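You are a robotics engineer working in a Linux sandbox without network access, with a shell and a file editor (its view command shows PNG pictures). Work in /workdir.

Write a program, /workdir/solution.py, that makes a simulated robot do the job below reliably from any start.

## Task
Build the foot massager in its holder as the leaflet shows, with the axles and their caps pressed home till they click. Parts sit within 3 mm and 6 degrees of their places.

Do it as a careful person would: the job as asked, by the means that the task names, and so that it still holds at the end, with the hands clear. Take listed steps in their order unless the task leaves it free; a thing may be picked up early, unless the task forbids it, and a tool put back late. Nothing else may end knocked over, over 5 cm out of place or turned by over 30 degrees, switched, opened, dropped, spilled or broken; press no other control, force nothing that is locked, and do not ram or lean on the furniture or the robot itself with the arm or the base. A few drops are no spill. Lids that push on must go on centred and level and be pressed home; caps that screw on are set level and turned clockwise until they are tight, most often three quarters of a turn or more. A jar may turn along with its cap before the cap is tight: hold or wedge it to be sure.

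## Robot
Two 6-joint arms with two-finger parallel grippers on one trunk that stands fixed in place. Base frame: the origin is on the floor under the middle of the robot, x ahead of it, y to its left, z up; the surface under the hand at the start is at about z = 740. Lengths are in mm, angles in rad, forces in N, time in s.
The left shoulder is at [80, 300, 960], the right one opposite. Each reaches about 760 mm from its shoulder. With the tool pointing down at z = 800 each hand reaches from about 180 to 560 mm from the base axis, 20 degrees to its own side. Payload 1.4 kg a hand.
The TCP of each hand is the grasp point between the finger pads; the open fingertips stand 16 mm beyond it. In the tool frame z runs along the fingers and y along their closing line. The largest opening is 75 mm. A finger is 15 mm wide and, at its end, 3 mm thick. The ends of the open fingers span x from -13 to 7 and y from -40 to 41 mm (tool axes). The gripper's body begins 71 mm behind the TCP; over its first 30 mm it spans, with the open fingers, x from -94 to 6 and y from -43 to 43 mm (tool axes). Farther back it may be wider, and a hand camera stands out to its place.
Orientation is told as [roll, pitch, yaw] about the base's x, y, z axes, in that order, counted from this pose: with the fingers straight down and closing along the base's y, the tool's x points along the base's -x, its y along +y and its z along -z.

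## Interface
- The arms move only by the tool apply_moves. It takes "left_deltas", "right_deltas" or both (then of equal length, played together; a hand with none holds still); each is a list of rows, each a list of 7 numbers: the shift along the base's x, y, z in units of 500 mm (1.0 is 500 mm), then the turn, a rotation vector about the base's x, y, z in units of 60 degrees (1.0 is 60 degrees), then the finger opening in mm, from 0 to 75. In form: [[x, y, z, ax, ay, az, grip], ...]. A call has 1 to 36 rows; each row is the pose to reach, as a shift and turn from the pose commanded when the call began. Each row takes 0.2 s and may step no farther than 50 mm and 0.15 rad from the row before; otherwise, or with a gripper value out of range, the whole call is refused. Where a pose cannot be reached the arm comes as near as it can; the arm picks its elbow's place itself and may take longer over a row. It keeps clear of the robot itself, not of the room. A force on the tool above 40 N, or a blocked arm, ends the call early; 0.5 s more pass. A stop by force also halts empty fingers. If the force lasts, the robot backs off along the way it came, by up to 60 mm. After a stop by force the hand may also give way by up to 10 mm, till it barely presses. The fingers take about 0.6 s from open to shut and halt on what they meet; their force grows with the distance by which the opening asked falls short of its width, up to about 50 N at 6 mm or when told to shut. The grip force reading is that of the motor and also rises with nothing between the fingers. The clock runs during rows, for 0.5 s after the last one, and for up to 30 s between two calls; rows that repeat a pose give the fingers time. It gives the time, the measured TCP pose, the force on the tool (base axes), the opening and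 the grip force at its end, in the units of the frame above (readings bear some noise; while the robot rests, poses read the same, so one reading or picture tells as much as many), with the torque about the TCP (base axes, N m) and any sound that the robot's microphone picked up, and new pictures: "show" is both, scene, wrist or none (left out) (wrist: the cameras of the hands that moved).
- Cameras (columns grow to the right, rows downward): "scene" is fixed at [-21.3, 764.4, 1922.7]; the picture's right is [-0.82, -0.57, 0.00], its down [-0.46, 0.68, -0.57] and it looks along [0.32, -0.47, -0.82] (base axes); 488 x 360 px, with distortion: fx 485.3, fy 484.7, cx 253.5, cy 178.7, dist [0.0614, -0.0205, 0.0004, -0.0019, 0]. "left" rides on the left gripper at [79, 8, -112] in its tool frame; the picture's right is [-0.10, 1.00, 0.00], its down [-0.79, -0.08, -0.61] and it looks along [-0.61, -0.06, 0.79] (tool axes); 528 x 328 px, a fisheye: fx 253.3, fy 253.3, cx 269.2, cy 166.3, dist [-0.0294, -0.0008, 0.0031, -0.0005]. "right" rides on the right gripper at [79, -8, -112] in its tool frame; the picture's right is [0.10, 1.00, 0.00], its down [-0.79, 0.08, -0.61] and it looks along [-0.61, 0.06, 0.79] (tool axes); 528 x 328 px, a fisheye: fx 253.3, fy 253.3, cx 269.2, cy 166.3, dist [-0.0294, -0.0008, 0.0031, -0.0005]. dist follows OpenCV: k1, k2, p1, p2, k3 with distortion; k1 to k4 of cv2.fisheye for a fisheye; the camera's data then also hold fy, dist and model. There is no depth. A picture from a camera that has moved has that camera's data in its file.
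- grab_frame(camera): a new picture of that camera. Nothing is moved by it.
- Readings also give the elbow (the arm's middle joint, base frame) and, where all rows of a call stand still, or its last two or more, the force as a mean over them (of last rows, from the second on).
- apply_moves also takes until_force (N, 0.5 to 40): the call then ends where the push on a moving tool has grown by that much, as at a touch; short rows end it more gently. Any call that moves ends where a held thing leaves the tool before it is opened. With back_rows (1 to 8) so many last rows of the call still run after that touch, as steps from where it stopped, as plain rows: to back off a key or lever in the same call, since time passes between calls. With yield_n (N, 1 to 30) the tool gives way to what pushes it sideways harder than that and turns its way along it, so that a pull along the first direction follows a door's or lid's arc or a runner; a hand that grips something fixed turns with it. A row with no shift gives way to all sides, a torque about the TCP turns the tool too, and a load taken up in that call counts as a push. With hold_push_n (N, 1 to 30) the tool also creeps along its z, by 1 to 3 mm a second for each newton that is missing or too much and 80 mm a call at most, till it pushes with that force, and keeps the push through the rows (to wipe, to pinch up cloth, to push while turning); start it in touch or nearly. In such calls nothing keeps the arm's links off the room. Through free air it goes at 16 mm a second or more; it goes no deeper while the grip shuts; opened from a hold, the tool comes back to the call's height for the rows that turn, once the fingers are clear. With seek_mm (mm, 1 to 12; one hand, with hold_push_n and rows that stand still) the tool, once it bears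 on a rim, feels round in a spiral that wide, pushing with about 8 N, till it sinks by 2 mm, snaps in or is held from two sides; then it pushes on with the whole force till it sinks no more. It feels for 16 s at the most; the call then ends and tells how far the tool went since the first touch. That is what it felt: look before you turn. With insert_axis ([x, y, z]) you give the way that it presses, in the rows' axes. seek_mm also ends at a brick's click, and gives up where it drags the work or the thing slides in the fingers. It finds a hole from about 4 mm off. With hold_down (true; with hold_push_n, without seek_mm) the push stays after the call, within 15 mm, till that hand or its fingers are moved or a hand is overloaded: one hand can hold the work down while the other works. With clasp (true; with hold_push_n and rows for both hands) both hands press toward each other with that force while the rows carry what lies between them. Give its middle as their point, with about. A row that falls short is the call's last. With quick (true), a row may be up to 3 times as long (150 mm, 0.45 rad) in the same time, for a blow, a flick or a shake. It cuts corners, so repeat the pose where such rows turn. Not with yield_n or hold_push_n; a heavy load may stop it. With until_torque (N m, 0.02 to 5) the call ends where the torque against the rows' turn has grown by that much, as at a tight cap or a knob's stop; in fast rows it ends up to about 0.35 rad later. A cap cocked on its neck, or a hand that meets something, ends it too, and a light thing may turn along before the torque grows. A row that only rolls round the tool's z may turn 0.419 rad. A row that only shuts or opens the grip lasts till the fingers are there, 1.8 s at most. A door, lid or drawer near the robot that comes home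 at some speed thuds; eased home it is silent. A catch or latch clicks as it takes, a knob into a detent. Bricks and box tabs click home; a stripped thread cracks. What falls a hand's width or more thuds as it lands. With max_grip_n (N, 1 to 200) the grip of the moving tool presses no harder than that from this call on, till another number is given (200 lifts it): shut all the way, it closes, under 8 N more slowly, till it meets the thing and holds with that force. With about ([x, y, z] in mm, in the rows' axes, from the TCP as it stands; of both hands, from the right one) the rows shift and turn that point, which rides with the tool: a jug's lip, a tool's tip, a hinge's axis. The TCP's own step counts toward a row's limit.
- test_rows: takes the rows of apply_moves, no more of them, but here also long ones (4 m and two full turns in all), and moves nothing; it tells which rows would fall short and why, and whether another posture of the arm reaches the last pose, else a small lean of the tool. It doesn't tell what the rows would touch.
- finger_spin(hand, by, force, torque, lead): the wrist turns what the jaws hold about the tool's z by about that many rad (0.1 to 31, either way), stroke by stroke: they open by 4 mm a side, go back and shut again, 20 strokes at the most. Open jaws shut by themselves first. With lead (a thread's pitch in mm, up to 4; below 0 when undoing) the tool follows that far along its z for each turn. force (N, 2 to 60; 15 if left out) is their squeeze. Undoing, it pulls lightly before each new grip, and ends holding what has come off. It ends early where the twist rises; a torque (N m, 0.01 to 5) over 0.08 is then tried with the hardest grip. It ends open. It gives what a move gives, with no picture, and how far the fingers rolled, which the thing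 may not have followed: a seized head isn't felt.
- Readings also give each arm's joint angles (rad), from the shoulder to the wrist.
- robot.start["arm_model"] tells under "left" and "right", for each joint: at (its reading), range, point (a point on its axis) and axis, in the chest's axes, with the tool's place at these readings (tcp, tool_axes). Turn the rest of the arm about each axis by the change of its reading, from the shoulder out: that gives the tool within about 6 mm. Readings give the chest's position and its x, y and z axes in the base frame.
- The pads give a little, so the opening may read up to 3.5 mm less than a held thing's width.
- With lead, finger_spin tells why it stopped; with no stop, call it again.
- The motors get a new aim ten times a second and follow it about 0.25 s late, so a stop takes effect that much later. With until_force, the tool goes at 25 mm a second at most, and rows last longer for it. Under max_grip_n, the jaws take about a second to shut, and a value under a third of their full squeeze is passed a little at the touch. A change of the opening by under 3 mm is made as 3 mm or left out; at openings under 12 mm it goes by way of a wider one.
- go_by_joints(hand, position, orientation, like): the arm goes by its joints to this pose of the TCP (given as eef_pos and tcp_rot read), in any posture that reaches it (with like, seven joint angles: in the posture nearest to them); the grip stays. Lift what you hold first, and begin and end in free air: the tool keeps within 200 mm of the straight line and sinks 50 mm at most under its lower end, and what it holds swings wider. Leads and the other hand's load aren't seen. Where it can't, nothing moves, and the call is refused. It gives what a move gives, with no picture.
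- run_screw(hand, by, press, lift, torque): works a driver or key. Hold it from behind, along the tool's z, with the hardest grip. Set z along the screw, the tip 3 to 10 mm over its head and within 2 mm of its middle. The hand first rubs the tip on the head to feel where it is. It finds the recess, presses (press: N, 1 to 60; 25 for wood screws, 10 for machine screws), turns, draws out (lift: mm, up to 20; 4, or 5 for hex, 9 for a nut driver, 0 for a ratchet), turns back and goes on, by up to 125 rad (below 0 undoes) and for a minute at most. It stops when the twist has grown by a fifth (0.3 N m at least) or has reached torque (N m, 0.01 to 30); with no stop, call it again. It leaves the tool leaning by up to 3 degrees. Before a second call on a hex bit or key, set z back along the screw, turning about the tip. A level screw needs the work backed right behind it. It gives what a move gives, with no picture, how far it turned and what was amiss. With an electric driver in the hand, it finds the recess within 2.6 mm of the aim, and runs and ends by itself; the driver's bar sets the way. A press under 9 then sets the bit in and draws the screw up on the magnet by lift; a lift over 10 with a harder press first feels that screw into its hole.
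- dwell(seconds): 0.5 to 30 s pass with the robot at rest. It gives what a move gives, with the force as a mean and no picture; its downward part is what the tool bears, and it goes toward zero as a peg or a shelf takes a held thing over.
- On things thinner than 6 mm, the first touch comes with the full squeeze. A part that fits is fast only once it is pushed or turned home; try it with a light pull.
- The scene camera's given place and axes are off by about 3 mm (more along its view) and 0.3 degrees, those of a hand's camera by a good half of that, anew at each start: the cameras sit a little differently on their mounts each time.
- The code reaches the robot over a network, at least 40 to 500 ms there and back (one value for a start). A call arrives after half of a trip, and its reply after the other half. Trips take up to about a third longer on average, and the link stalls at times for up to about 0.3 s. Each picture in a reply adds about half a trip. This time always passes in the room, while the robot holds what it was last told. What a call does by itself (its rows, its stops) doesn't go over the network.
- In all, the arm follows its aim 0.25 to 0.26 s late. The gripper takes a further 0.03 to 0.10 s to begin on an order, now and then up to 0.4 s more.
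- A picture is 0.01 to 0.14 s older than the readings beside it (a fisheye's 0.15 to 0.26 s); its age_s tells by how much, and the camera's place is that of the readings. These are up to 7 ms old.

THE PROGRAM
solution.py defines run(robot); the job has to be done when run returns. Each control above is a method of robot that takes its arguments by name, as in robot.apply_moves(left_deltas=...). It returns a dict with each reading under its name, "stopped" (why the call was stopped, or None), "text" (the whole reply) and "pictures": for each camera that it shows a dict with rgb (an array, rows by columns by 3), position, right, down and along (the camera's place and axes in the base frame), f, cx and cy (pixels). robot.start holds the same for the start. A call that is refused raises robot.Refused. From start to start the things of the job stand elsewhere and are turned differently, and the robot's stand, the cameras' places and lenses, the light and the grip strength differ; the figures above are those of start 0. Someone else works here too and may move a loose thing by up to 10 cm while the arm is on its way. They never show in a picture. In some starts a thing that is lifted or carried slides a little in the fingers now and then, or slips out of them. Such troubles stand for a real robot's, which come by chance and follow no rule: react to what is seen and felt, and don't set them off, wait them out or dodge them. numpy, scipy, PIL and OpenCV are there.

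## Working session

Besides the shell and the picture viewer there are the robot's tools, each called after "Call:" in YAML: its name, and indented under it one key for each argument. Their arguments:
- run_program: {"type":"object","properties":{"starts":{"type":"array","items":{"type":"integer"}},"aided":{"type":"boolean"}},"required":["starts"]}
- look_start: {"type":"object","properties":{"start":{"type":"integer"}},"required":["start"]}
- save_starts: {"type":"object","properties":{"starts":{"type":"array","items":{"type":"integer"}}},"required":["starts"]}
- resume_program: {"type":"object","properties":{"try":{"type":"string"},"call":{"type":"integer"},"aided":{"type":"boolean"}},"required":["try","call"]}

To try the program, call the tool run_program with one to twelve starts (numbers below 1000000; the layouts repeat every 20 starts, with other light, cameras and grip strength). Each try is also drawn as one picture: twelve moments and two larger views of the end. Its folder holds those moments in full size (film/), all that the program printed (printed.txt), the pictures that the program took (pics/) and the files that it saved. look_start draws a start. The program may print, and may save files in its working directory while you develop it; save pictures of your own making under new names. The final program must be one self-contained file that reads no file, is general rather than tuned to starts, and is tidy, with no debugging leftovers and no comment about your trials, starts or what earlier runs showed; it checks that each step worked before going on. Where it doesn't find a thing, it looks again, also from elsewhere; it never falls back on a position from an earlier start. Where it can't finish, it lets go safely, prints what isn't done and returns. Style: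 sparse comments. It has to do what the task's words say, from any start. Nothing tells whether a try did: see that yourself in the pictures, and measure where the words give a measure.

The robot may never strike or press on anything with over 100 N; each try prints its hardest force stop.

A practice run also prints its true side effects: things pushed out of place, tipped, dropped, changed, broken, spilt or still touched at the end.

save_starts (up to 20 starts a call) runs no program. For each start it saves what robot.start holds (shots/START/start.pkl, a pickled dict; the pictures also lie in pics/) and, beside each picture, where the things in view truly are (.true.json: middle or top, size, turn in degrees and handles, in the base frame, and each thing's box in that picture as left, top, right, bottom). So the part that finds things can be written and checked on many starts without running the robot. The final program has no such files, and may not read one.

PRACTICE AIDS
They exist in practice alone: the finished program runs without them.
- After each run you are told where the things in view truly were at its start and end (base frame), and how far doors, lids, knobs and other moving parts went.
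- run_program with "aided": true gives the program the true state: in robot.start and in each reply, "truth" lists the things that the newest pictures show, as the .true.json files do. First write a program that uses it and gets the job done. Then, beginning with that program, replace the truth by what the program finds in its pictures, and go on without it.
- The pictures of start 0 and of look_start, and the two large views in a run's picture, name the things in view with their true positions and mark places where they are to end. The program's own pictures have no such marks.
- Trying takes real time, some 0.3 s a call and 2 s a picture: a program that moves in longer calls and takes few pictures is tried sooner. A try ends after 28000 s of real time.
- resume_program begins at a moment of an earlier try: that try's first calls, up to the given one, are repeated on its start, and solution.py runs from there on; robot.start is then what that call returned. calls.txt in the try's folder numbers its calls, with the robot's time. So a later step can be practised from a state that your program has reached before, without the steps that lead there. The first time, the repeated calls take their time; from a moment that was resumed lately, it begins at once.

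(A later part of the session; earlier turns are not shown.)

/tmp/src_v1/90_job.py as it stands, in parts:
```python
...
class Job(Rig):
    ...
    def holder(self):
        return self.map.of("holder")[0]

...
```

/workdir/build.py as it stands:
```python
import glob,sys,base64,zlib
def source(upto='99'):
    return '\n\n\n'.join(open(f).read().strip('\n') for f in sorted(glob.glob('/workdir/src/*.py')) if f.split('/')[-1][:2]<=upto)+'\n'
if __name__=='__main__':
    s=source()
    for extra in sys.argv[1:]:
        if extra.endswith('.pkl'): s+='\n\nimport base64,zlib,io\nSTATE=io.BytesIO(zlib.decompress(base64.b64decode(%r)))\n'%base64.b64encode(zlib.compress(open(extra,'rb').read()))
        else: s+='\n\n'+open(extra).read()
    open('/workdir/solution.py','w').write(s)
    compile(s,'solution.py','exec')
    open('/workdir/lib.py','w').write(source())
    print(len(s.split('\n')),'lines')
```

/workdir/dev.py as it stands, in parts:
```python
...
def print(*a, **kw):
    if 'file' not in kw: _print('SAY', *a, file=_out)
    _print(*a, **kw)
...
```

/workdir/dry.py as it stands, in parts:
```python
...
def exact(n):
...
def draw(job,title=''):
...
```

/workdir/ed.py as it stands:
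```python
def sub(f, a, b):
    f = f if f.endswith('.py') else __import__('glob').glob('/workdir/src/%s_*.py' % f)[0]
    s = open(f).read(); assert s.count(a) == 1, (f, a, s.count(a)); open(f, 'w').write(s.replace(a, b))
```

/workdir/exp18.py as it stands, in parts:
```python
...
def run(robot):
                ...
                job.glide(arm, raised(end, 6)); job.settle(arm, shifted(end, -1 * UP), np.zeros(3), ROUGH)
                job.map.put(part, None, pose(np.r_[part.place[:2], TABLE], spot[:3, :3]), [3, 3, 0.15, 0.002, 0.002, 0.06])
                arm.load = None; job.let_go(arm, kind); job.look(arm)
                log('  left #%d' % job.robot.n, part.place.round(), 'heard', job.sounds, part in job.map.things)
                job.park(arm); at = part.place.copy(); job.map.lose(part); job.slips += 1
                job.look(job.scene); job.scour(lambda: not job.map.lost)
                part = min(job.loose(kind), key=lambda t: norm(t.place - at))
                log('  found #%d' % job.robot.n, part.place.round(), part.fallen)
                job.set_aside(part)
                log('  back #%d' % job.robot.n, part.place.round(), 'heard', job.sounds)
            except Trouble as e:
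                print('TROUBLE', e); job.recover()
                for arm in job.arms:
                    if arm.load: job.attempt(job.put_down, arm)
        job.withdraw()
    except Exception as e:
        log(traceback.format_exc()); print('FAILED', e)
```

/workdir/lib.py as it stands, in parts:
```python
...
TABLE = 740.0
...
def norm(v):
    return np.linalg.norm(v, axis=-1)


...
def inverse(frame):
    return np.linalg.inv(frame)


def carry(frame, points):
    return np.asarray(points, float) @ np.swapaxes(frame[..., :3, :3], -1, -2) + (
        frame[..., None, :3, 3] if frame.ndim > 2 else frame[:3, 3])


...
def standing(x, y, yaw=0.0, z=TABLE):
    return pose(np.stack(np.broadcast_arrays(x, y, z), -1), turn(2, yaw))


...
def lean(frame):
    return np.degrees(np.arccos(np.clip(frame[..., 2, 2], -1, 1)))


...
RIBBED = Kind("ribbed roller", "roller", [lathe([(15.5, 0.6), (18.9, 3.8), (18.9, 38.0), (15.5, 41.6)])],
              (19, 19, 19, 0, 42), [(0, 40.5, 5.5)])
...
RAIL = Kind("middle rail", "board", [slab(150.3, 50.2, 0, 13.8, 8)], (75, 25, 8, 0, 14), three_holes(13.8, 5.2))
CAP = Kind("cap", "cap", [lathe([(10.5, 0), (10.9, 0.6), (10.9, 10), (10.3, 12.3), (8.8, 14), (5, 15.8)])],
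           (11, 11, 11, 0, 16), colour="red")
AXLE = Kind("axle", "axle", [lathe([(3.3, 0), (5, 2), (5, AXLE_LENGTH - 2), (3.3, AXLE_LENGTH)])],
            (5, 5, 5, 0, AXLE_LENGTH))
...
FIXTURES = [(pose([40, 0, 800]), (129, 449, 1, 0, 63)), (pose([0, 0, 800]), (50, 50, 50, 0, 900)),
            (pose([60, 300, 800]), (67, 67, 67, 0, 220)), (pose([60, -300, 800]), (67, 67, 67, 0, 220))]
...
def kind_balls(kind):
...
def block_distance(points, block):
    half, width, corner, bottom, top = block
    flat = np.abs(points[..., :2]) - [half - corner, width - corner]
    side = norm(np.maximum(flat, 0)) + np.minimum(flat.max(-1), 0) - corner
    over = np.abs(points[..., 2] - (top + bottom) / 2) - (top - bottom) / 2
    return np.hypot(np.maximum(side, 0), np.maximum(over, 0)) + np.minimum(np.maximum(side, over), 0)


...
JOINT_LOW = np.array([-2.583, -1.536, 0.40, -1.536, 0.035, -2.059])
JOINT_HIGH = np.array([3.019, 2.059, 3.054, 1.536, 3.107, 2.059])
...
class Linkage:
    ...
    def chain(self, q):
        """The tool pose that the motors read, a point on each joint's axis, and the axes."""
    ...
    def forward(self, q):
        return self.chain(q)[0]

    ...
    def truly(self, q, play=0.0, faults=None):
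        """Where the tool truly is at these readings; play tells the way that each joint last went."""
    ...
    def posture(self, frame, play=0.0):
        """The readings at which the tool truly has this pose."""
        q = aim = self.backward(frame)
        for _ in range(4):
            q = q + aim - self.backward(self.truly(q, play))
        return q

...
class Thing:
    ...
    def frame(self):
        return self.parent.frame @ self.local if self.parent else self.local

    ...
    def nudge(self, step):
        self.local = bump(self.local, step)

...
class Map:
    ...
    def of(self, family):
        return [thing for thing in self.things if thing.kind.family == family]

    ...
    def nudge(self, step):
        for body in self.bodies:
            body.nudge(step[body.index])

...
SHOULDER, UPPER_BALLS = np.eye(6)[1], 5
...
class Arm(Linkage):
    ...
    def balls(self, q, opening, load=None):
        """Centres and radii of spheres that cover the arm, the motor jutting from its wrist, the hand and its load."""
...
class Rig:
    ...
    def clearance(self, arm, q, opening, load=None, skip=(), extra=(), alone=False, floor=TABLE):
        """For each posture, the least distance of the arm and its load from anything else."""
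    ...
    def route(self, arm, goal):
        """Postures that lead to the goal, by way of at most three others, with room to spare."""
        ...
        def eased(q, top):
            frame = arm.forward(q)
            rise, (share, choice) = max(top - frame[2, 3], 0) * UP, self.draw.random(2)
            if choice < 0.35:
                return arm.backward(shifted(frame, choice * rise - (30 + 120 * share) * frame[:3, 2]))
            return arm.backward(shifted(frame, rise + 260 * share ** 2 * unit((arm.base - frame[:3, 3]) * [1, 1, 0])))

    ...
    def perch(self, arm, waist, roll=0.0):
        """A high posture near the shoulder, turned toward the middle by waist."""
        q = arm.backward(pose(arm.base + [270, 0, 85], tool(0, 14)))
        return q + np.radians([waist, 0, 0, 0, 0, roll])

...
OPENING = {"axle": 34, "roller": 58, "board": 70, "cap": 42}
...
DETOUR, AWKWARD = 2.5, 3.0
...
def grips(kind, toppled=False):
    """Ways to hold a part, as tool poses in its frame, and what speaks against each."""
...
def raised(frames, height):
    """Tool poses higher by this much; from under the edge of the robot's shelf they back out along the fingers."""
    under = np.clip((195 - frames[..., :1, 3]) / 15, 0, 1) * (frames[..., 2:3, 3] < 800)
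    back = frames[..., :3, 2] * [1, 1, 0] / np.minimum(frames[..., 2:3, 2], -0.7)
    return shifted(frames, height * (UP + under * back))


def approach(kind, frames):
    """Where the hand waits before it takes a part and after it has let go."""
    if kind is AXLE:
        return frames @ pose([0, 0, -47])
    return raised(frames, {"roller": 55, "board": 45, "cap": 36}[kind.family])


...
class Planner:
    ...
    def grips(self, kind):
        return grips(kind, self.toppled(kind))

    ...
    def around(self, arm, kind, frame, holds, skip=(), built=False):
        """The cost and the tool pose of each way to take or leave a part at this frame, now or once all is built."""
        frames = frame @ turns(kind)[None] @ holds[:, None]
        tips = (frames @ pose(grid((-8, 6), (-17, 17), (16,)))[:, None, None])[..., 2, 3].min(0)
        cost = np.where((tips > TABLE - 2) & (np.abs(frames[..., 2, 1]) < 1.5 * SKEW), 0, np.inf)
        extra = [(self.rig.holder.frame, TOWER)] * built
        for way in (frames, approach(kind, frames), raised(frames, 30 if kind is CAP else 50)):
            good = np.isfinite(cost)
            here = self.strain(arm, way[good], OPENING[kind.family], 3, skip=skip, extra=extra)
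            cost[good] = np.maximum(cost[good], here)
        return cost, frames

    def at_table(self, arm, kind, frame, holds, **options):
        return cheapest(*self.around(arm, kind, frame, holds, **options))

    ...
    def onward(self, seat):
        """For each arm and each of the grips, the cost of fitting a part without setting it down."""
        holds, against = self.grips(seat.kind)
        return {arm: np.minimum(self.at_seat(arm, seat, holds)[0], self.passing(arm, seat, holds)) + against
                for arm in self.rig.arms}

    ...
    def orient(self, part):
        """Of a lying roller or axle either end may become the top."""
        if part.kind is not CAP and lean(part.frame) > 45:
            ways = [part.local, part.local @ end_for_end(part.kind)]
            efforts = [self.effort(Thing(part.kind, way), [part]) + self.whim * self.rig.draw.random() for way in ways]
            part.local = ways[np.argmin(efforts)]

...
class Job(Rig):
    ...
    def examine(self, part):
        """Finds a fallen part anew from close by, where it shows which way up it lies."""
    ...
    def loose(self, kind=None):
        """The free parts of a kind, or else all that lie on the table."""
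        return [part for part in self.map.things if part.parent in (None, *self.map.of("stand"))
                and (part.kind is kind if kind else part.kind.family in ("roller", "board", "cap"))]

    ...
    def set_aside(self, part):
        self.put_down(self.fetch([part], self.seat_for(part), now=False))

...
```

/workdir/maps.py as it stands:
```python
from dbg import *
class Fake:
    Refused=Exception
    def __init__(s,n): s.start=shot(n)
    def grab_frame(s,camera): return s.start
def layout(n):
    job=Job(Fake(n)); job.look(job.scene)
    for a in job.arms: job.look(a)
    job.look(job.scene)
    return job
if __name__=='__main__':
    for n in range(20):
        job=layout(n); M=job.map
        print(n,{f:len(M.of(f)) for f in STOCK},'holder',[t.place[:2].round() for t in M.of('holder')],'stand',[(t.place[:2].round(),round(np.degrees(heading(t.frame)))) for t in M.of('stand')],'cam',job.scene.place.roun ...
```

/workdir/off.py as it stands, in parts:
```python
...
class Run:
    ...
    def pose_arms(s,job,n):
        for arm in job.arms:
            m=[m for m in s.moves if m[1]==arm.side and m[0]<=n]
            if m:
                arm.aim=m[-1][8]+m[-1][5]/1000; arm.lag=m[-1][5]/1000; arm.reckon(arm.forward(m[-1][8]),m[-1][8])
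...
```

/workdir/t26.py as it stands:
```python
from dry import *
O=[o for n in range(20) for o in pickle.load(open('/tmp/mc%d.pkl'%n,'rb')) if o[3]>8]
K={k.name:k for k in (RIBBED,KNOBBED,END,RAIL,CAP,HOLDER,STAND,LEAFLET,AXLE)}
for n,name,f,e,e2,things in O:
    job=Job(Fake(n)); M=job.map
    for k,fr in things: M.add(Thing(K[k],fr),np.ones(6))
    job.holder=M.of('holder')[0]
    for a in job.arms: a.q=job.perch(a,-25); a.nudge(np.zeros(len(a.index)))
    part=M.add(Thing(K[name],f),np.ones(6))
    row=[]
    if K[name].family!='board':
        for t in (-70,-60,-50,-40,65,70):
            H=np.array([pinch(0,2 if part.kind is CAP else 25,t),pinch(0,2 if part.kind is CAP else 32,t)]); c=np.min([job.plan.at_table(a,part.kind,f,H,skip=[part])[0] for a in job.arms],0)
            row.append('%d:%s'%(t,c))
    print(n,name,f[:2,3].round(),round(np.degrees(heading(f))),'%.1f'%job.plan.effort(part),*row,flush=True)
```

View /workdir/runs/048_start15/film.png

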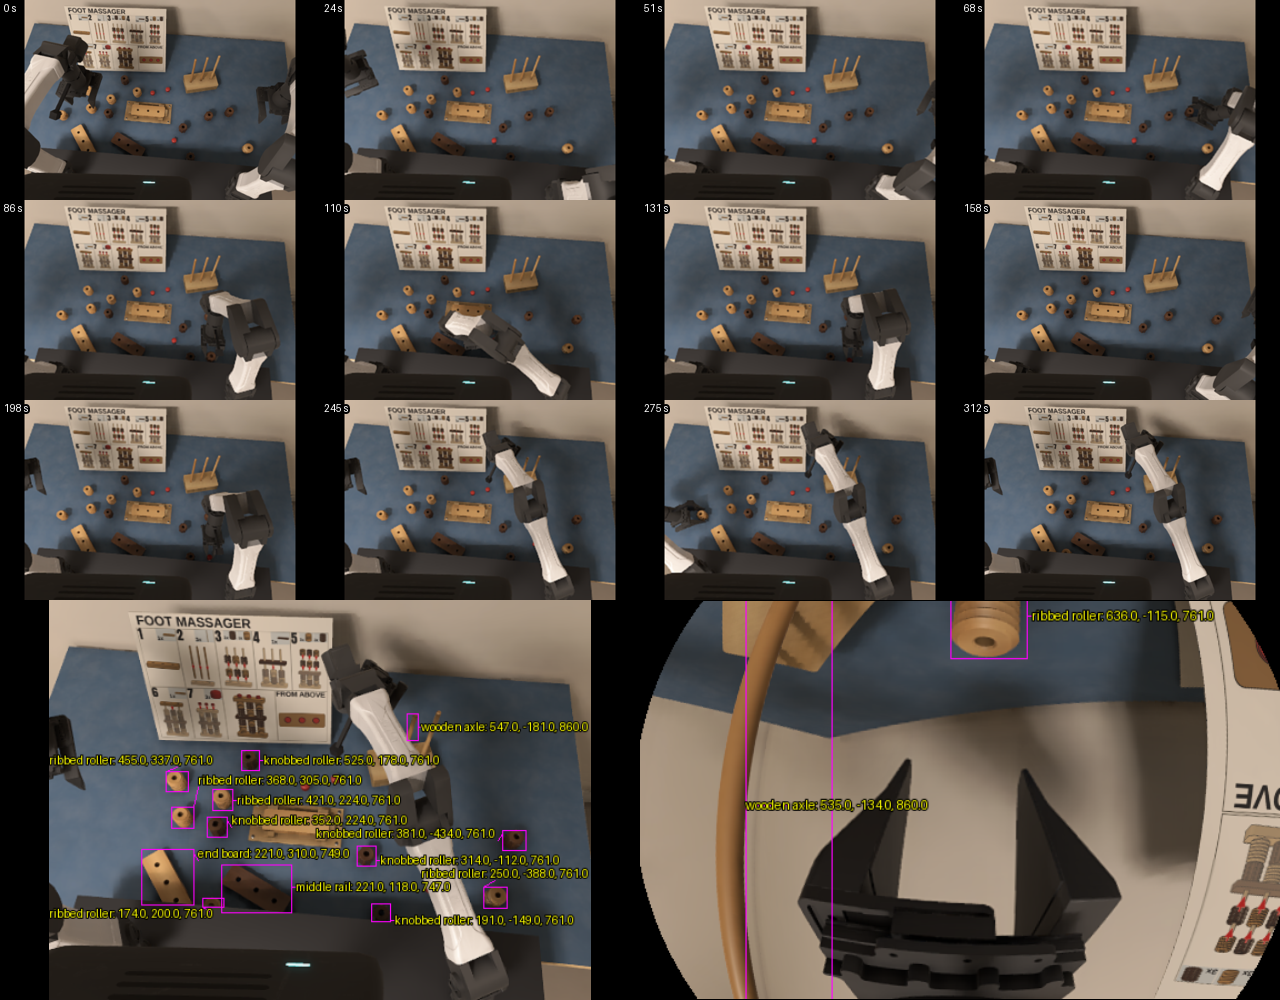

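```bash
cd /workdir && ls runs/048_start15 && sed -n '/^PUT #101/,$p' runs/048_start15/log.txt | cut -c1-200 && awk '$1>=108 && $2=="right"' runs/048_start15/moves.txt | cut -c1-330
```

```text
calls.txt
film
film.png
log.txt
moves.txt
o005_scene.jpg
o007_left.jpg
o009_left.jpg
o011_left.jpg
o013_left.jpg
o015_right.jpg
o017_right.jpg
o019_right.jpg
o021_right.jpg
o024_scene.jpg
o025_scene.jpg
o027_right.jpg
o029_right.jpg
o033_right.jpg
o036_right.jpg
o043_right.jpg
o048_right.jpg
o049_scene.jpg
o051_right.jpg
o053_right.jpg
o059_right.jpg
o062_right.jpg
o068_right.jpg
o070_scene.jpg
o073_scene.jpg
o076_scene.jpg
o080_right.jpg
o083_right.jpg
o085_right.jpg
o087_right.jpg
o091_right.jpg
o094_right.jpg
o100_right.jpg
o101_scene.jpg
o103_right.jpg
o105_right.jpg
o110_right.jpg
o114_right.jpg
o120_right.jpg
o123_scene.jpg
o125_left.jpg
o127_left.jpg
o131_left.jpg
o134_left.jpg
o140_left.jpg
o142_scene.jpg
o145_scene.jpg
pics
printed.txt
pulses.txt
shade.txt
solution.py
state0024.pkl
state0083.pkl
PUT #101 ribbed roller right [464. 113. 740.] to [ 634. -110.  740.] [ 0.77 -0.01 -0.64]
  look #103 right moved [1.1 0.2 0.9] 0.45deg sup 89999690907892  0.3s
  look #105 right moved [0.2 0.4 1.2] 0.24deg sup 99999790907542  0.3s
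  settle #108 2 2 calls [ 1.7  0.4  2.1  0.3 -0.1 -0.1] -> [-0.   0.   1.6 -0.1 -0.1 -0.1]
  look #110 right moved [-0.6  0.6  0.2] 0.08deg sup 99999690808652 load [24.6 -1.1 31.4] [-43.3   0.4 -37. ] 0.51 0.3s
  width 36.5 in hand [24.64 -1.11 31.45] [-0.76  0.01 -0.65] 0.51
  look #114 right moved [0.2 0.5 0.6] 0.22deg sup 990004 load [24.1 -1.  33.3] [-41.8   0.  -38.8] 0.47 0.2s
  settle #117 2 2 calls [ 3.5  0.5 -2.4  0.1 -0.7  0.2] -> [-0.4  1.4 -1.2  0.8  0.7  0.3]
  look #120 right moved [-0.5  0.5 -1.1] 0.08deg sup 990008  0.2s
  left #120 [ 635. -112.  740.] heard  True
SAY TROUBLE the right arm has no free way
  look #123 scene moved [ 0. -0.  0.] 0.00deg sup 95049999099898899909580  0.4s
PUT #123 ribbed roller left [322. 426. 740.] to [172. 200. 740.] [ 0.18 -0.47 -0.87]
  look #125 left moved [ 1.1  1.  -2.4] 0.46deg sup 098997  0.2s
  look #127 left moved [-0.   0.5 -0.5] 0.33deg sup 099999  0.3s
  settle #129 1 1 calls [ 2.   2.1  1.6  0.2 -0.5  0.3] -> [ 0.8  0.8  1.4 -0.  -0.5  0.1]
  look #131 left moved [-0.4 -0.1 -0.1] 0.06deg sup 09859 load [-15.4  -0.7  26.1] [ 27.4   1.1 -50. ] 0.85 0.2s
  width 35.5 in hand [-15.39  -0.69  26.11] [ 0.48  0.02 -0.88] 0.85
  look #134 left moved [0.8 1.4 0.1] 0.54deg sup 9000088058008000060 load [-16.2  -0.7  25.5] [ 28.7   1.2 -49.2] 0.88 0.3s
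  settle #137 2 2 calls [-0.4 -0.5 -5.6 -0.4 -0.6 -0.3] -> [ 1.4 -0.4 -1.1 -0.4 -0.8  0.3]
  look #140 left moved [-1.  -0.1  0.2] 0.20deg sup 900007909900008000080  0.4s
  left #140 [172. 201. 740.] heard  True
  look #142 scene moved [ 0.  0. -0.] 0.00deg sup 9504999909898899909580  0.4s
SAY TROUBLE the right arm has no free way
  look #145 scene moved [ 0.  0. -0.] 0.00deg sup 9504999909898999909580  0.4s
PUT #145 knobbed roller left [ 312. -111.  740.] to [699. 585. 740.] [ 0.14 -0.81 -0.57]
SAY TROUBLE the right arm has no free way
108 right 5 daim [-0.  -0.6 -7.6  8.5 -5.   3. ] dq [  0.3   0.   -2.8  18.2 -13.7   2. ] lag [-0. -0. -4.  2.  5.  1.] F [0.9 0.1 0.8] tau [ 0.13 -0.1  -0.25 -0.17 -0.03  0.05] q [0.93 1.   1.3  0.22 2.22 0.77]
109 right 1 daim [0. 0. 0. 0. 0. 0.] dq [-0.2 -0.2 -0.4  1.6 -0.   0.1] lag [-0.  0. -4.  0.  5.  1.] F [-1.  -0.5  0.3] tau [ 0.07 -0.08 -0.17 -0.1  -0.03  0.01] q [0.93 1.   1.3  0.22 2.22 0.77]
111 right 8 daim [ -11.2 -127.1  -57.9  162.4   -6.7   -2.4] dq [ -3.7 -87.1 -38.9 141.1  -0.4  -1.9] lag [ -8. -40. -23.  22.  -1.   0.] F [-0.8  0.4 -3.1] tau [-0.48 -1.66 -1.04 -0.29  0.33 -0.06] q [0.92 0.91 1.26 0.36 2.22 0.77]
112 right 2 daim [ 10.2  -0.3   0.3 -53.4  -0.   -0.1] dq [ 3.7 -1.5 -4.7  0.2  0.   1.8] lag [ -1. -39. -18. -32.  -1.  -2.] F [ 0.4 -0.4 -2.3] tau [ 0.28 -1.35 -0.89 -0.34  0.07  0.1 ] q [0.93 0.91 1.25 0.36 2.22 0.77]
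113 right 13 daim [-470.5  388.1 -610.7  446.4  128.   211.1] dq [-469.3  316.1 -596.8  431.2  107.8  212.9] lag [ -2.  33. -32. -17.  19.  -3.] F [-6.6 -3.9  0.8] tau [ 0.99 -0.65 -1.53 -1.59 -0.37  0.35] q [0.46 1.23 0.66 0.79 2.33 0.98]
115 right 5 daim [  19.    42.   111.3 -111.9  -43.9   42.7] dq [ 11.1  45.1  67.1 -97.8  -6.5  28.3] lag [  5.  30.  13. -31. -18.  11.] F [ 0.6 -0.6  0.6] tau [ 0.45  0.27  0.14 -0.03 -0.21  0.12] q [0.47 1.27 0.72 0.7  2.32 1.01]
116 right 5 daim [ -5.4 -30.3  -3.6  10.8  20.9 -16.6] dq [-1.1 -1.   4.7 -8.5  5.7 -1.9] lag [  1.   1.   4. -11.  -3.  -4.] F [4.5 3.2 1.4] tau [-0.53  1.22  1.44  1.05  0.15 -0.16] q [0.47 1.27 0.73 0.69 2.33 1.01]
117 right 5 daim [-1.1 -1.   4.2 -8.5  5.9 -2.9] dq [ -0.3   0.4  11.9 -31.8  15.5 -10. ] lag [  0.  -0.  -3.  12. -13.   4.] F [-2.4 -1.7  0.2] tau [ 0.06 -0.15 -0.22 -0.17 -0.07  0.01] q [0.47 1.27 0.74 0.66 2.34 1.  ]
118 right 1 daim [0. 0. 0. 0. 0. 0.] dq [ 0.1 -0.   0.   0.1  0.   0.7] lag [  0.  -0.  -3.  12. -13.   3.] F [-2.2 -1.9 -0.6] tau [ 0.51 -0.4  -0.59 -0.47 -0.2   0.1 ] q [0.47 1.27 0.74 0.66 2.34 1.  ]
119 right 6 daim [  -1.   -93.4 -117.3  171.5   13.3   -4.3] dq [  -2.9  -52.8 -104.3  161.2   -0.5   -3.1] lag [  2. -41. -16.  22.   1.   2.] F [-0.6  0.  -2.1] tau [-0.11 -1.21 -0.74 -0.21  0.18 -0.03] q [0.47 1.22 0.64 0.82 2.34 0.99]
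122 right 9 daim [  -4.2   97.5 -202.3  182.2   -1.7   -2.3] dq [  -1.5   49.  -243.9  199.2    0.    -2.1] lag [-0.  8. 26.  2. -0.  1.] F [-5.5 -3.5 -0.3] tau [ 0.98 -0.68 -1.12 -1.3  -0.37  0.24] q [0.46 1.27 0.39 1.02 2.34 0.99]
```

```bash
cd /workdir && cat > t28.py <<'E'
# benchmark of the route search: from poses that the planner accepts to the perch
from dry import *
import os
def scene(n,built):
    job=exact(n); M=job.map
    if built:
        for s,a in zip(job.steps[0],M.of('axle')): a.parent,a.local=job.holder,s.local
        for s in job.seats[3:10]:
            t=job.loose(s.kind)[0]; t.parent,t.local=job.holder,s.local
    return job
F='/tmp/routecases.pkl'
if not os.path.exists(F):
    rng=np.random.default_rng(0); cases=[]
    for n in range(20):
        for built in (0,1):
            job=scene(n,built); P=job.plan; k=0
            tall=job.holder.place if built else job.map.of('stand')[0].place
            for _ in range(200):
                kind=[RIBBED,CAP,RAIL][rng.integers(3)]
                f=standing(*(tall[:2]+rng.uniform([-120,-200],[220,200])),rng.uniform(0,6.28)); balls=kind_balls(kind)
                if not all(np.all(block_distance(carry(inverse(t.frame)@f,balls[:,:3]),t.kind.block)>balls[:,3]+12) for t in job.map.things): continue
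                holds,against=P.grips(kind)
                opts=[(c+a,i,fr) for i,arm in enumerate(job.arms) for c,fr,a in zip(*P.at_table(arm,kind,f,holds),against)]
                c,i,fr=min(opts,key=lambda o:o[0])
                if np.isinf(c): continue
                cases.append((n,built,i,job.arms[i].posture(approach(kind,fr)),OPENING[kind.family],c)); k+=1
                if k==8: break
    pickle.dump(cases,open(F,'wb'))
cases=pickle.load(open(F,'rb')); bad=[]; t0=time.process_time(); key=None; L_=[]
for j,(n,built,i,q,w,c) in enumerate(cases):
    if len(sys.argv)>1 and str(j) not in sys.argv[1:]: continue
    if key!=(n,built): key=(n,built); job=scene(n,built)
    for a in job.arms: a.q=job.perch(a,-25); a.nudge(np.zeros(len(a.index)))
    arm=job.arms[i]; arm.q=q.copy(); arm.width=w; arm.nudge(np.zeros(len(arm.index)))
    t1=time.process_time()
    try:
        way=job.route(arm,job.perch(arm,-25)); room=job.clearance(arm,way,w,floor=TABLE+30); room0=job.clearance(arm,q[None],w,floor=TABLE+30)[0]
        if room.min()<min(room0,10)-4: print(j,n,built,'tight %.0f from %.0f'%(room.min(),room0),'cost %.1f'%c,'%.1fs'%(time.process_time()-t1))
    except Blocked: bad.append(j); print(j,n,built,'BLOCKED',arm.frame[:3,3].round(),q,'cost %.1f'%c,flush=True)
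print(len(bad),'of',len(cases),'%.0fs'%(time.process_time()-t0))
E
time python3 t28.py
```

```text
54 3 0 BLOCKED [ 680. -455.  834.] [-0.39  1.11  1.    0.18  0.85 -0.53] cost 4.4
98 6 0 BLOCKED [ 597. -696.  835.] [-0.72  1.17  0.85  0.22  1.16 -0.31] cost 2.0
117 7 0 BLOCKED [ 698. -131.  822.] [0.3  1.15 0.88 0.24 1.76 0.16] cost 1.1
272 17 0 BLOCKED [ 654. -140.  836.] [0.37 1.13 0.78 0.62 2.11 0.64] cost 3.0
4 of 320 48s
real	1m31.828s
user	1m30.890s
sys	0m0.679s
```

```bash
cd /workdir && python3 - <<'E'
from ed import sub
sub('70','''        options = [[]]
        for _ in range(150):
            top = self.draw.uniform(830, 1130)
            vias = [eased(start, top), eased(goal, top)]
            waist = self.draw.normal((start[0] + goal[0]) / 2, 0.3)
            perch = self.perch(arm, np.degrees(waist), np.degrees(goal[5] / 2))
            options += [vias, [vias[0]], [vias[1]], [(vias[0] + vias[1]) / 2], [vias[0], perch, vias[1]]]
        options = [np.array([start, *(via.clip(JOINT_LOW + 0.08, JOINT_HIGH - 0.08) for via in vias), goal])
                   for vias in options]
        spans = [norm(np.diff(corners, axis=0) * [450, 450, 350, 220, 180, 130]) for corners in options]
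        best, best_room = None, -1e9
        order = np.argsort([span.sum() + 40 * len(span) for span in spans])
        for k in order[np.unique(np.r_[0, np.linspace(0, len(order) - 1, 90)].astype(int))]:
            way = np.r_[0, np.cumsum(spans[k] + 1e-6)]
            marks = np.union1d(np.linspace(0, way[-1], int(way[-1] / 22) + 2), way)
            postures = np.stack([np.interp(marks, way, joint) for joint in options[k].T], 1)
            wanted = np.minimum(np.minimum(ends[0] + 0.12 * marks, ends[1] + 0.12 * (way[-1] - marks)) - 1.5, 28)
            room = (self.clearance(arm, postures, arm.width, load, floor=TABLE + 30) - wanted).min()
            if room > best_room:
                best, best_room = postures[1:], room
            if room > 0:
                break
        if best_room < -8:
''','''        def swung(q, top):
            return q + self.draw.normal([0, -3, 0, 0, 0, 0], [1, 1, 1.5, 1.5, 1.5, 1.5]) * (top - 780) / 2000

        def ways(loosened):
            """A choice of ways, as corners and the distances to them, the shortest first."""
            options = [[]]
            for top in self.draw.uniform(830, 1130, 150):
                vias = [loosened(start, top), loosened(goal, top)]
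                waist = self.draw.normal((start[0] + goal[0]) / 2, 0.3)
                perch = self.perch(arm, np.degrees(waist), np.degrees(goal[5] / 2))
                options += [vias, [vias[0]], [vias[1]], [(vias[0] + vias[1]) / 2], [vias[0], perch, vias[1]]]
            options = [np.array([start, *(via.clip(JOINT_LOW + 0.08, JOINT_HIGH - 0.08) for via in vias), goal])
                       for vias in options]
            spans = [norm(np.diff(corners, axis=0) * [450, 450, 350, 220, 180, 130]) for corners in options]
            order = np.argsort([span.sum() + 40 * len(span) for span in spans])
            for k in order[np.linspace(0, len(order) - 1, 90).astype(int)]:
                yield options[k], np.r_[0, np.cumsum(spans[k] + 1e-6)]

        best, best_room = None, -1e9
        for corners, way in itertools.chain(ways(eased), ways(swung), ways(swung)):
            marks = np.union1d(np.linspace(0, way[-1], int(way[-1] / 22) + 2), way)
            postures = np.stack([np.interp(marks, way, joint) for joint in corners.T], 1)
            wanted = np.minimum(np.minimum(ends[0] + 0.12 * marks, ends[1] + 0.12 * (way[-1] - marks)) - 1.5, 28)
            room = (self.clearance(arm, postures, arm.width, load, floor=TABLE + 30) - wanted).min()
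            if room > best_room:
                best, best_room = postures[1:], room
            if room > 0:
                break
        if best_room < -8:
''')
E
time python3 t28.py
cat > t29.py <<'E'
from off import *
R=Run(48,15)
for n in (120,123):
    job=R.job(100); 
    for a in job.arms:
        if a.load: a.load=None
    R.pose_arms(job,n); arm=job.arms[1]; arm.width=54
    print(n,arm.q,job.clearance(arm,arm.q[None],54,floor=TABLE+30))
    for k in range(4):
        t=time.process_time()
        try:
            way=job.route(arm,job.perch(arm,-25)); print(job.clearance(arm,way,54,floor=TABLE+30).round()[:24],'%.1fs'%(time.process_time()-t))
        except Blocked as e: print(e,'%.1fs'%(time.process_time()-t))
E
python3 t29.py
```

```text
0 of 320 55s
120 [0.47 1.22 0.64 0.82 2.34 0.99] [22.48]
[33. 42. 48. 57. 66. 67. 72. 71. 72. 65. 56. 52. 52. 57. 60. 61. 65. 72. 69. 68. 70. 75. 82. 91.] 0.9s
[27. 31. 33. 35. 41. 55. 59. 57. 57. 61. 58. 54. 52. 48. 47. 50. 56. 58. 56. 57. 62. 69. 79. 89.] 0.9s
[ 29.  34.  37.  41.  46.  43.  42.  45.  43.  42.  37.  38.  36.  38.  44.  53.  49.  49.  52.  59.  67.  78.  89. 101.] 0.9s
[ 28.  32.  38.  48.  54.  55.  59.  53.  44.  38.  37.  39.  41.  45.  51.  61.  73.  83.  95. 107. 121. 126. 131. 137.] 0.9s
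123 [0.46 1.27 0.39 1.02 2.34 0.99] [24.39]
[ 27.  29.  30.  35.  46.  62.  80.  97. 116. 122. 120. 118. 113. 108. 104. 100.  95.  93.  92.  95.  99.  99.  98.  99.] 0.9s
[27. 29. 29. 32. 42. 44. 45. 50. 48. 40. 32. 30. 34. 43. 52. 60. 58. 58. 60. 64. 71. 79. 89. 99.] 0.8s
[ 27.  28.  29.  34.  46.  62.  79.  97. 114. 131. 135. 131. 126. 123. 119. 114. 111. 109. 105. 104. 104. 107. 107. 105.] 0.9s
[30. 34. 39. 44. 53. 65. 77. 76. 72. 71. 72. 70. 69. 70. 63. 59. 58. 60. 65. 73. 78. 78. 81. 85.] 0.9s
real	0m56.739s
user	0m55.949s
sys	0m0.099s
```

```bash
cd /workdir && python3 - <<'E'
from ed import sub
sub('70','''            return q + self.draw.normal([0, -3, 0, 0, 0, 0], [1, 1, 1.5, 1.5, 1.5, 1.5]) * (top - 780) / 2000
''','''            step = self.draw.normal(-3 * SHOULDER * (q[1] > 0.2), [1, 1, 1.5, 1.5, 1.5, 1.5])
            return q + step * (top - 780) / 2000
''')
sub('80','''            yield spot, there, min((there[arm] + onward[arm]).min() for arm in onward) + DETOUR
''','''            rolling = 2 * (lean(spot) > 45)
            yield spot, there, min((there[arm] + onward[arm]).min() for arm in onward) + DETOUR + rolling
''')
E
python3 t28.py; python3 t29.py | cut -c1-100; sed -n '/^PUT #25/,/^PUT #49/p' runs/048_start15/log.txt | cut -c1-200;  awk '$1>=35 && $1<=39' runs/048_start15/moves.txt | cut -c1-330
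cat > t30.py <<'E'
from off import *
R=Run(48,15); job=R.job(30)
for n in (35,37):
    R.pose_arms(job,n); arm=job.arms[1]
    for tag,q in (('q',arm.q),('aim',arm.aim)):
        c,r=arm.balls(q,36)
        d=block_distance(carry(inverse(FIXTURES[0][0]),c),FIXTURES[0][1])-r; k=d[5:].argmin()+5
        d2=block_distance(carry(inverse(FIXTURES[3][0]),c),FIXTURES[3][1])-r; k2=d2[5:].argmin()+5
        print(n,tag,arm.truly(q)[:3,3],arm.forward(q)[:3,3],'shelf',d[k].round(1),k,c[k],r[k],'shoulder',d2[k2].round(1),k2)
print(job.perch(arm,0))
E
python3 t30.py
```

```text
0 of 320 56s
120 [0.47 1.22 0.64 0.82 2.34 0.99] [22.48]
[27. 33. 38. 43. 45. 51. 61. 73. 87. 97. 92. 82. 74. 69. 67. 67. 60. 56. 50. 46. 48. 55. 57. 56.] 1.
[ 30.  36.  40.  46.  62.  85. 101. 100.  97.  96.  97.  91.  87.  86.  80.  77.  76.  79.  83.  79.
[28. 34. 39. 45. 57. 66. 62. 54. 49. 48. 51. 47. 45. 43. 36. 34. 38. 42. 35. 35. 39. 47. 57. 70.] 1.
[ 27.  28.  29.  30.  42.  59.  67.  74.  77.  69.  62.  58.  59.  64.  72.  83.  92.  99.  98.  98.
123 [0.46 1.27 0.39 1.02 2.34 0.99] [24.39]
[29. 34. 38. 45. 57. 72. 75. 72. 69. 70. 69. 61. 58. 58. 61. 58. 58. 62. 62. 58. 58. 60. 66. 74.] 1.
[ 30.  35.  40.  49.  64.  82. 102. 123. 138. 138. 138. 137. 137. 136. 132. 123. 116. 111. 110. 111.
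[ 27.  30.  31.  38.  51.  68.  86. 105. 120. 119. 115. 112. 109. 103. 100.  97.  92.  90.  90.  92.
[ 33.  40.  47.  59.  73.  81.  97. 122. 138. 138. 138. 131. 118. 108. 100.  94.  92.  93.  95. 101.
PUT #25 knobbed roller right [ 406. -314.  740.] to [ 166. -220.  740.] [ 0.05  0.5  -0.87]
  look #27 right moved [ 0.4 -1.4 -1.2] 0.56deg sup 9009760907  0.3s
  look #29 right moved [-0.6 -1.4 -0.6] 0.22deg sup 90046595  0.3s
  settle #31 1 1 calls [ 1.9 -0.5  1.5 -0.  -0.5  0.2] -> [ 1.9 -0.7  1.1 -0.3 -0.5  0.4]
  look #33 right moved [-0.8  0.6  0.2] 0.11deg sup 90005590 load [-16.5   0.3  26.6] [ 28.2  -2.6 -49.5] 0.54 0.2s
  width 35.4 in hand [-16.47   0.31  26.62] [ 0.49 -0.05 -0.87] 0.54
  look #36 right moved [-0.3 -0.2  0.2] 0.08deg sup 9070300090000000905 load [-16.3   0.1  26.4] [ 28.3  -2.1 -49.5] 0.37 0.4s
   #37 ["right hand out of reach, approached as far as the arm can: row 2 (row 2: the arm would meet the robot's body; short by 12.0 mm and 0.0 rad)"]
SAY TROUBLE the right arm was stopped (out of reach)
RELAY leave [ 380. -435.  740.]
  look #43 right moved [-0.9 -0.2 -0.8] 0.48deg sup 00000200098 load [-16.   -0.1  27. ] [ 27.5  -1.8 -49.9] 0.28 0.2s
  settle #45 1 1 calls [ 1.3 -0.1 -3.9 -0.3 -0.2  0.1] -> [ 0.  -1.1 -0.7 -0.  -0.1 -0.1]
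  look #48 right moved [-1.   0.4 -0.8] 0.11deg sup 000000500097  0.3s
  look #49 scene moved [0.  0.1 0.1] 0.01deg sup 99999990999889899999058  0.4s
PUT #49 cap right [257. -76. 740.] to [ 158. -220.  740.] [ 0.06 -0.5  -0.87]
35 right 17 daim [  733.6   -40.2   271.2   211.7   411.2 -1100.9] dq [  725.5   -86.7   246.4   248.1   393.2 -1078.4] lag [  8.  19.   4. -18.  18. -23.] F [0.5 0.3 0.3] tau [ 0.07  0.07  0.17  0.01  0.12 -0.05] q [0.33 0.5  2.2  1.   1.46 0.37]
37 right 4 daim [ -8.5  -8.7  14.   -6.5 -20.6  29.5] dq [ -0.1  10.1  18.  -24.7  -2.5   6.9] lag [0. 0. 0. 0. 0. 0.] F [ 0.7 -0.7  1.1] tau [ 0.06  0.11  0.07 -0.18 -0.18  0.07] q [0.33 0.51 2.22 0.97 1.46 0.37]
35 q [ 185.06 -217.88  816.71] [ 185.98 -220.7   816.12] shelf 2.6 23 [ 174.09 -198.02  806.33] 2.5 shoulder 55.0 133
35 aim [ 184.17 -221.18  811.  ] [ 185.01 -223.94  810.49] shelf 1.0 23 [ 172.46 -201.78  800.54] 2.5 shoulder 52.6 133
37 q [ 181.69 -219.1   810.7 ] [ 182.54 -221.87  810.16] shelf -0.8 23 [ 170.71 -199.24  800.32] 2.5 shoulder 51.6 133
37 aim [ 181.69 -219.1   810.7 ] [ 182.54 -221.87  810.16] shelf -0.8 23 [ 170.71 -199.24  800.32] 2.5 shoulder 51.6 133
[ 0.   -0.03  1.59  1.35  1.57  0.  ]
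```

```bash
cd /workdir && python3 - <<'E'
from ed import sub
sub('80','''raised(frames, 30 if kind is CAP else 50)):''','''raised(frames, 50 if kind is AXLE else 26)):''')
sub('exp18.py','''                job.set_aside(part)
''','''                job.examine(part); part = min(job.loose(kind), key=lambda t: norm(t.place - at)); P.orient(part)
                job.set_aside(part)
''')
E
python3 t26.py | cut -c1-42 | grep -v inf | tr '\n' ';'; echo; time (seq 0 19 | OMP_NUM_THREADS=1 OPENBLAS_NUM_THREADS=1 xargs -P 2 -n 1 python3 dry.py 2>&1 | cut -c1-170); python3 build.py dev.py exp18.py
```

```text
2 middle rail [229. -40.] -91 5.6;2 middle rail [219.  77.] -91 13.6;2 middle rail [217.  83.] -91 18.0;2 knobbed roller [ 161. -180.] -95 8.9 -70;2 end board [226. 303.] -90 7.1;5 middle rail [216.  86.] 84 7.6;5 middle rail [222.  60.] 84 5.6;5 middle rail [224.  37.] 84 5.4;6 middle rail [ 644. -318.] 63 5.3;6 middle rail [ 623. -205.] 63 5.8;11 knobbed roller [737. -84.] -83 16.8 -70;11 knobbed roller [725. -49.] -83 17.6 -70;14 knobbed roller [ 170. -206.] -74 2.5 -7;15 middle rail [194. 101.] -115 5.4;15 middle rail [196.  78.] -115 5.4;15 middle rail [197. 136.] -115 5.4;15 knobbed roller [164. -84.] -124 7.9 -70;18 middle rail [ 225. -188.] 85 5.4;18 middle rail [ 226. -130.] 85 5.3;
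1  l l r1(36) | l l l | l l r | l | l l l | l r l | l | l1 r1 l1 | 19s
0  S[502. 104.]l[380. -75.] l l l | l l l | l l r | r | l l r | l l l | l | l1 l1 r1 | 32s
2  S[308.   0.]l[455. 405.] l l r | r l l | r r r | l | l l l | r l r | lr | l1 r1 ? | 36s
3  r r r | l r r | l r r | ll | r r r | l r l | l | r1 r1 r1 | 28s
5  l l l | l l l | l r l | r | l l r | l l r | l | l1 l3 ? | 23s
4  S[ 507. -138.]r[365. 120.] r r r | r l r | l l r | r | r l l | l r r | r | r1 l1 r1 | 28s
6  r r r | r r r | r r r | r>l | r r r | r r r | r>l | r1 r1 r1 | 30s
7  r4(24) r3(28) r3(30) | l l r | l l r | l>r | l l r | l r r | l>r | l1 l1 r1 | 36s
8  l l r | l l r | l l l | l1 | l l l | l l r | l | l1 l1 r1 | 21s
9  S[505. -13.]r[ 530. -375.] l r l | l l l | l l r | r | l l l | l r2 r | ll | r1 r1 l1 | 39s
10  S[ 581. -113.]r[290. 210.] r r r | r r r | r r r | r1 | r r r | l r r | r1 | r1 r1 r1 | 26s
11  S[613. 141.]l[560. 360.] l l l | l l l | l l l | l1 | l l r | l r r | l1 | l1 l1 l1 | 27s
12  r1(36) r1(36) r | r r r | r r r | r>l | r l r | l l l | r>l | r1 r1 r1 | 26s
13  r r r | r r r | r r r | r1 | r r r | l l r | r | r1 r1 r1 | 18s
14  l l r | r l l | r l l | r | l l r | r l l | l | l1 r1 r1 | 22s
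16  l r r | l r l | l l l | l | r l r | l r l | l | l1 r1 l1 | 21s
15  l l r | l l l | l l r | l | l l r | r l l | l1 | r1 l1 l1 | 28s
17  l l r1(36) | l l l | l l r | r | l l r | l r r | r | l1 l1 r1 | 17s
18  r r r | r l r | r l r | l | r r r | l r r | ll | r1 r1 r3 | 31s
19  S[ 643. -144.]r[275. 210.] r r r | r r r | r r r | r1 | l r r | l r r | r | r1 r1 r1 | 28s
2435 lines
real	4m41.718s
user	8m57.706s
sys	0m6.608s
```

Call:
run_program:
  starts: [15,14]

```text
start 15: the program ran to its end; ended at 626 s after 256 calls; force stops 0; side effects: none; picture: runs/049_start15/film.png
truly, at the start (base frame, mm): ribbed roller middle [368.0, 305.0, 761.0], turned 114.0 degrees; knobbed roller middle [314.0, -112.0, 761.0], turned -102.0 degrees; ribbed roller middle [326.0, 424.0, 761.0], turned -69.0 degrees; knobbed roller middle [191.0, -149.0, 761.0], turned -124.0 degrees; ribbed roller middle [421.0, 224.0, 761.0], turned -63.0 degrees; knobbed roller middle [525.0, 178.0, 761.0], turned 79.0 degrees; middle rail middle [221.0, 118.0, 747.0], turned -115.0 degrees; knobbed roller middle [406.0, -314.0, 761.0], turned -138.0 degrees; ribbed roller middle [467.0, 111.0, 761.0], turned 11.0 degrees; knobbed roller middle [379.0, -223.0, 761.0], turned 127.0 degrees; ribbed roller middle [250.0, -388.0, 761.0], turned 96.0 degrees; knobbed roller middle [352.0, 224.0, 761.0], turned 106.0 degrees; ribbed roller middle [455.0, 337.0, 761.0], turned -102.0 degrees; end board middle [221.0, 310.0, 749.0], turned -142.0 degrees; wooden axle middle [535.0, -134.0, 860.0], turned -76.0 degrees; wooden axle middle [547.0, -181.0, 860.0], turned -76.0 degrees
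truly, at the end (base frame, mm): ribbed roller middle [368.0, 305.0, 761.0], turned 114.0 degrees; knobbed roller middle [703.0, 581.0, 761.0], turned 1.0 degrees; ribbed roller middle [174.0, 199.0, 761.0], turned -179.0 degrees; knobbed roller middle [191.0, -149.0, 761.0], turned -124.0 degrees; ribbed roller middle [421.0, 224.0, 761.0], turned -63.0 degrees; knobbed roller middle [309.0, -135.0, 761.0], turned 57.0 degrees; middle rail middle [221.0, 118.0, 747.0], turned -115.0 degrees; knobbed roller middle [380.0, -362.0, 761.0], turned -149.0 degrees; ribbed roller middle [264.0, -273.0, 761.0], turned -62.0 degrees; knobbed roller middle [379.0, -223.0, 761.0], turned 127.0 degrees; ribbed roller middle [250.0, -388.0, 761.0], turned 96.0 degrees; knobbed roller middle [352.0, 224.0, 761.0], turned 106.0 degrees; ribbed roller middle [455.0, 337.0, 761.0], turned -102.0 degrees; end board middle [221.0, 310.0, 749.0], turned -142.0 degrees; wooden axle middle [535.0, -134.0, 860.0], turned -76.0 degrees; wooden axle middle [547.0, -181.0, 860.0], turned -76.0 degrees
TROUBLE no cap is within reach
TROUBLE no ribbed roller is within reach

start 14: the program ran to its end; ended at 399 s after 193 calls; force stops 0; side effects: none; picture: runs/049_start14/film.png
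truly, at the start (base frame, mm): ribbed roller middle [542.0, 27.0, 761.0], turned 5.0 degrees; knobbed roller middle [479.0, -60.0, 761.0], turned -180.0 degrees; ribbed roller middle [280.0, 203.0, 761.0], turned -149.0 degrees; knobbed roller middle [221.0, -199.0, 761.0], turned -74.0 degrees; ribbed roller middle [406.0, 230.0, 761.0], turned 178.0 degrees; knobbed roller middle [499.0, 106.0, 761.0], turned -36.0 degrees; middle rail middle [237.0, 24.0, 747.0], turned 128.0 degrees; knobbed roller middle [306.0, -166.0, 761.0], turned 130.0 degrees; ribbed roller middle [463.0, 309.0, 761.0], turned -42.0 degrees; knobbed roller middle [595.0, -231.0, 761.0], turned 93.0 degrees; ribbed roller middle [236.0, -132.0, 761.0], turned 94.0 degrees; knobbed roller middle [520.0, 240.0, 761.0], turned 160.0 degrees; ribbed roller middle [487.0, 406.0, 761.0], turned 60.0 degrees; end board middle [342.0, 368.0, 749.0], turned 106.0 degrees; wooden axle middle [479.0, -148.0, 860.0], turned -91.0 degrees; wooden axle middle [478.0, -196.0, 860.0], turned -91.0 degrees
truly, at the end (base frame, mm): ribbed roller middle [542.0, 27.0, 761.0], turned 5.0 degrees; knobbed roller middle [479.0, -60.0, 761.0], turned -180.0 degrees; ribbed roller middle [171.0, -21.0, 761.0], turned -37.0 degrees; knobbed roller middle [221.0, -199.0, 761.0], turned -74.0 degrees; ribbed roller middle [406.0, 230.0, 761.0], turned 178.0 degrees; knobbed roller middle [499.0, 106.0, 761.0], turned -36.0 degrees; middle rail middle [217.0, 92.0, 747.0], turned 129.0 degrees; knobbed roller middle [453.0, -374.0, 761.0], turned 97.0 degrees; ribbed roller middle [463.0, 309.0, 761.0], turned -42.0 degrees; knobbed roller middle [559.0, -434.0, 761.0], turned 45.0 degrees; ribbed roller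 middle [236.0, -132.0, 761.0], turned 94.0 degrees; knobbed roller middle [520.0, 240.0, 761.0], turned 160.0 degrees; ribbed roller middle [487.0, 406.0, 761.0], turned 60.0 degrees; end board middle [342.0, 368.0, 749.0], turned 106.0 degrees; wooden axle middle [479.0, -148.0, 860.0], turned -91.0 degrees; wooden axle middle [478.0, -196.0, 860.0], turned -91.0 degrees
TROUBLE the right arm was stopped (out of reach)
TROUBLE the right arm was stopped (out of reach)
TROUBLE the right arm does not get to its place
TROUBLE the right arm was stopped (out of reach)
```

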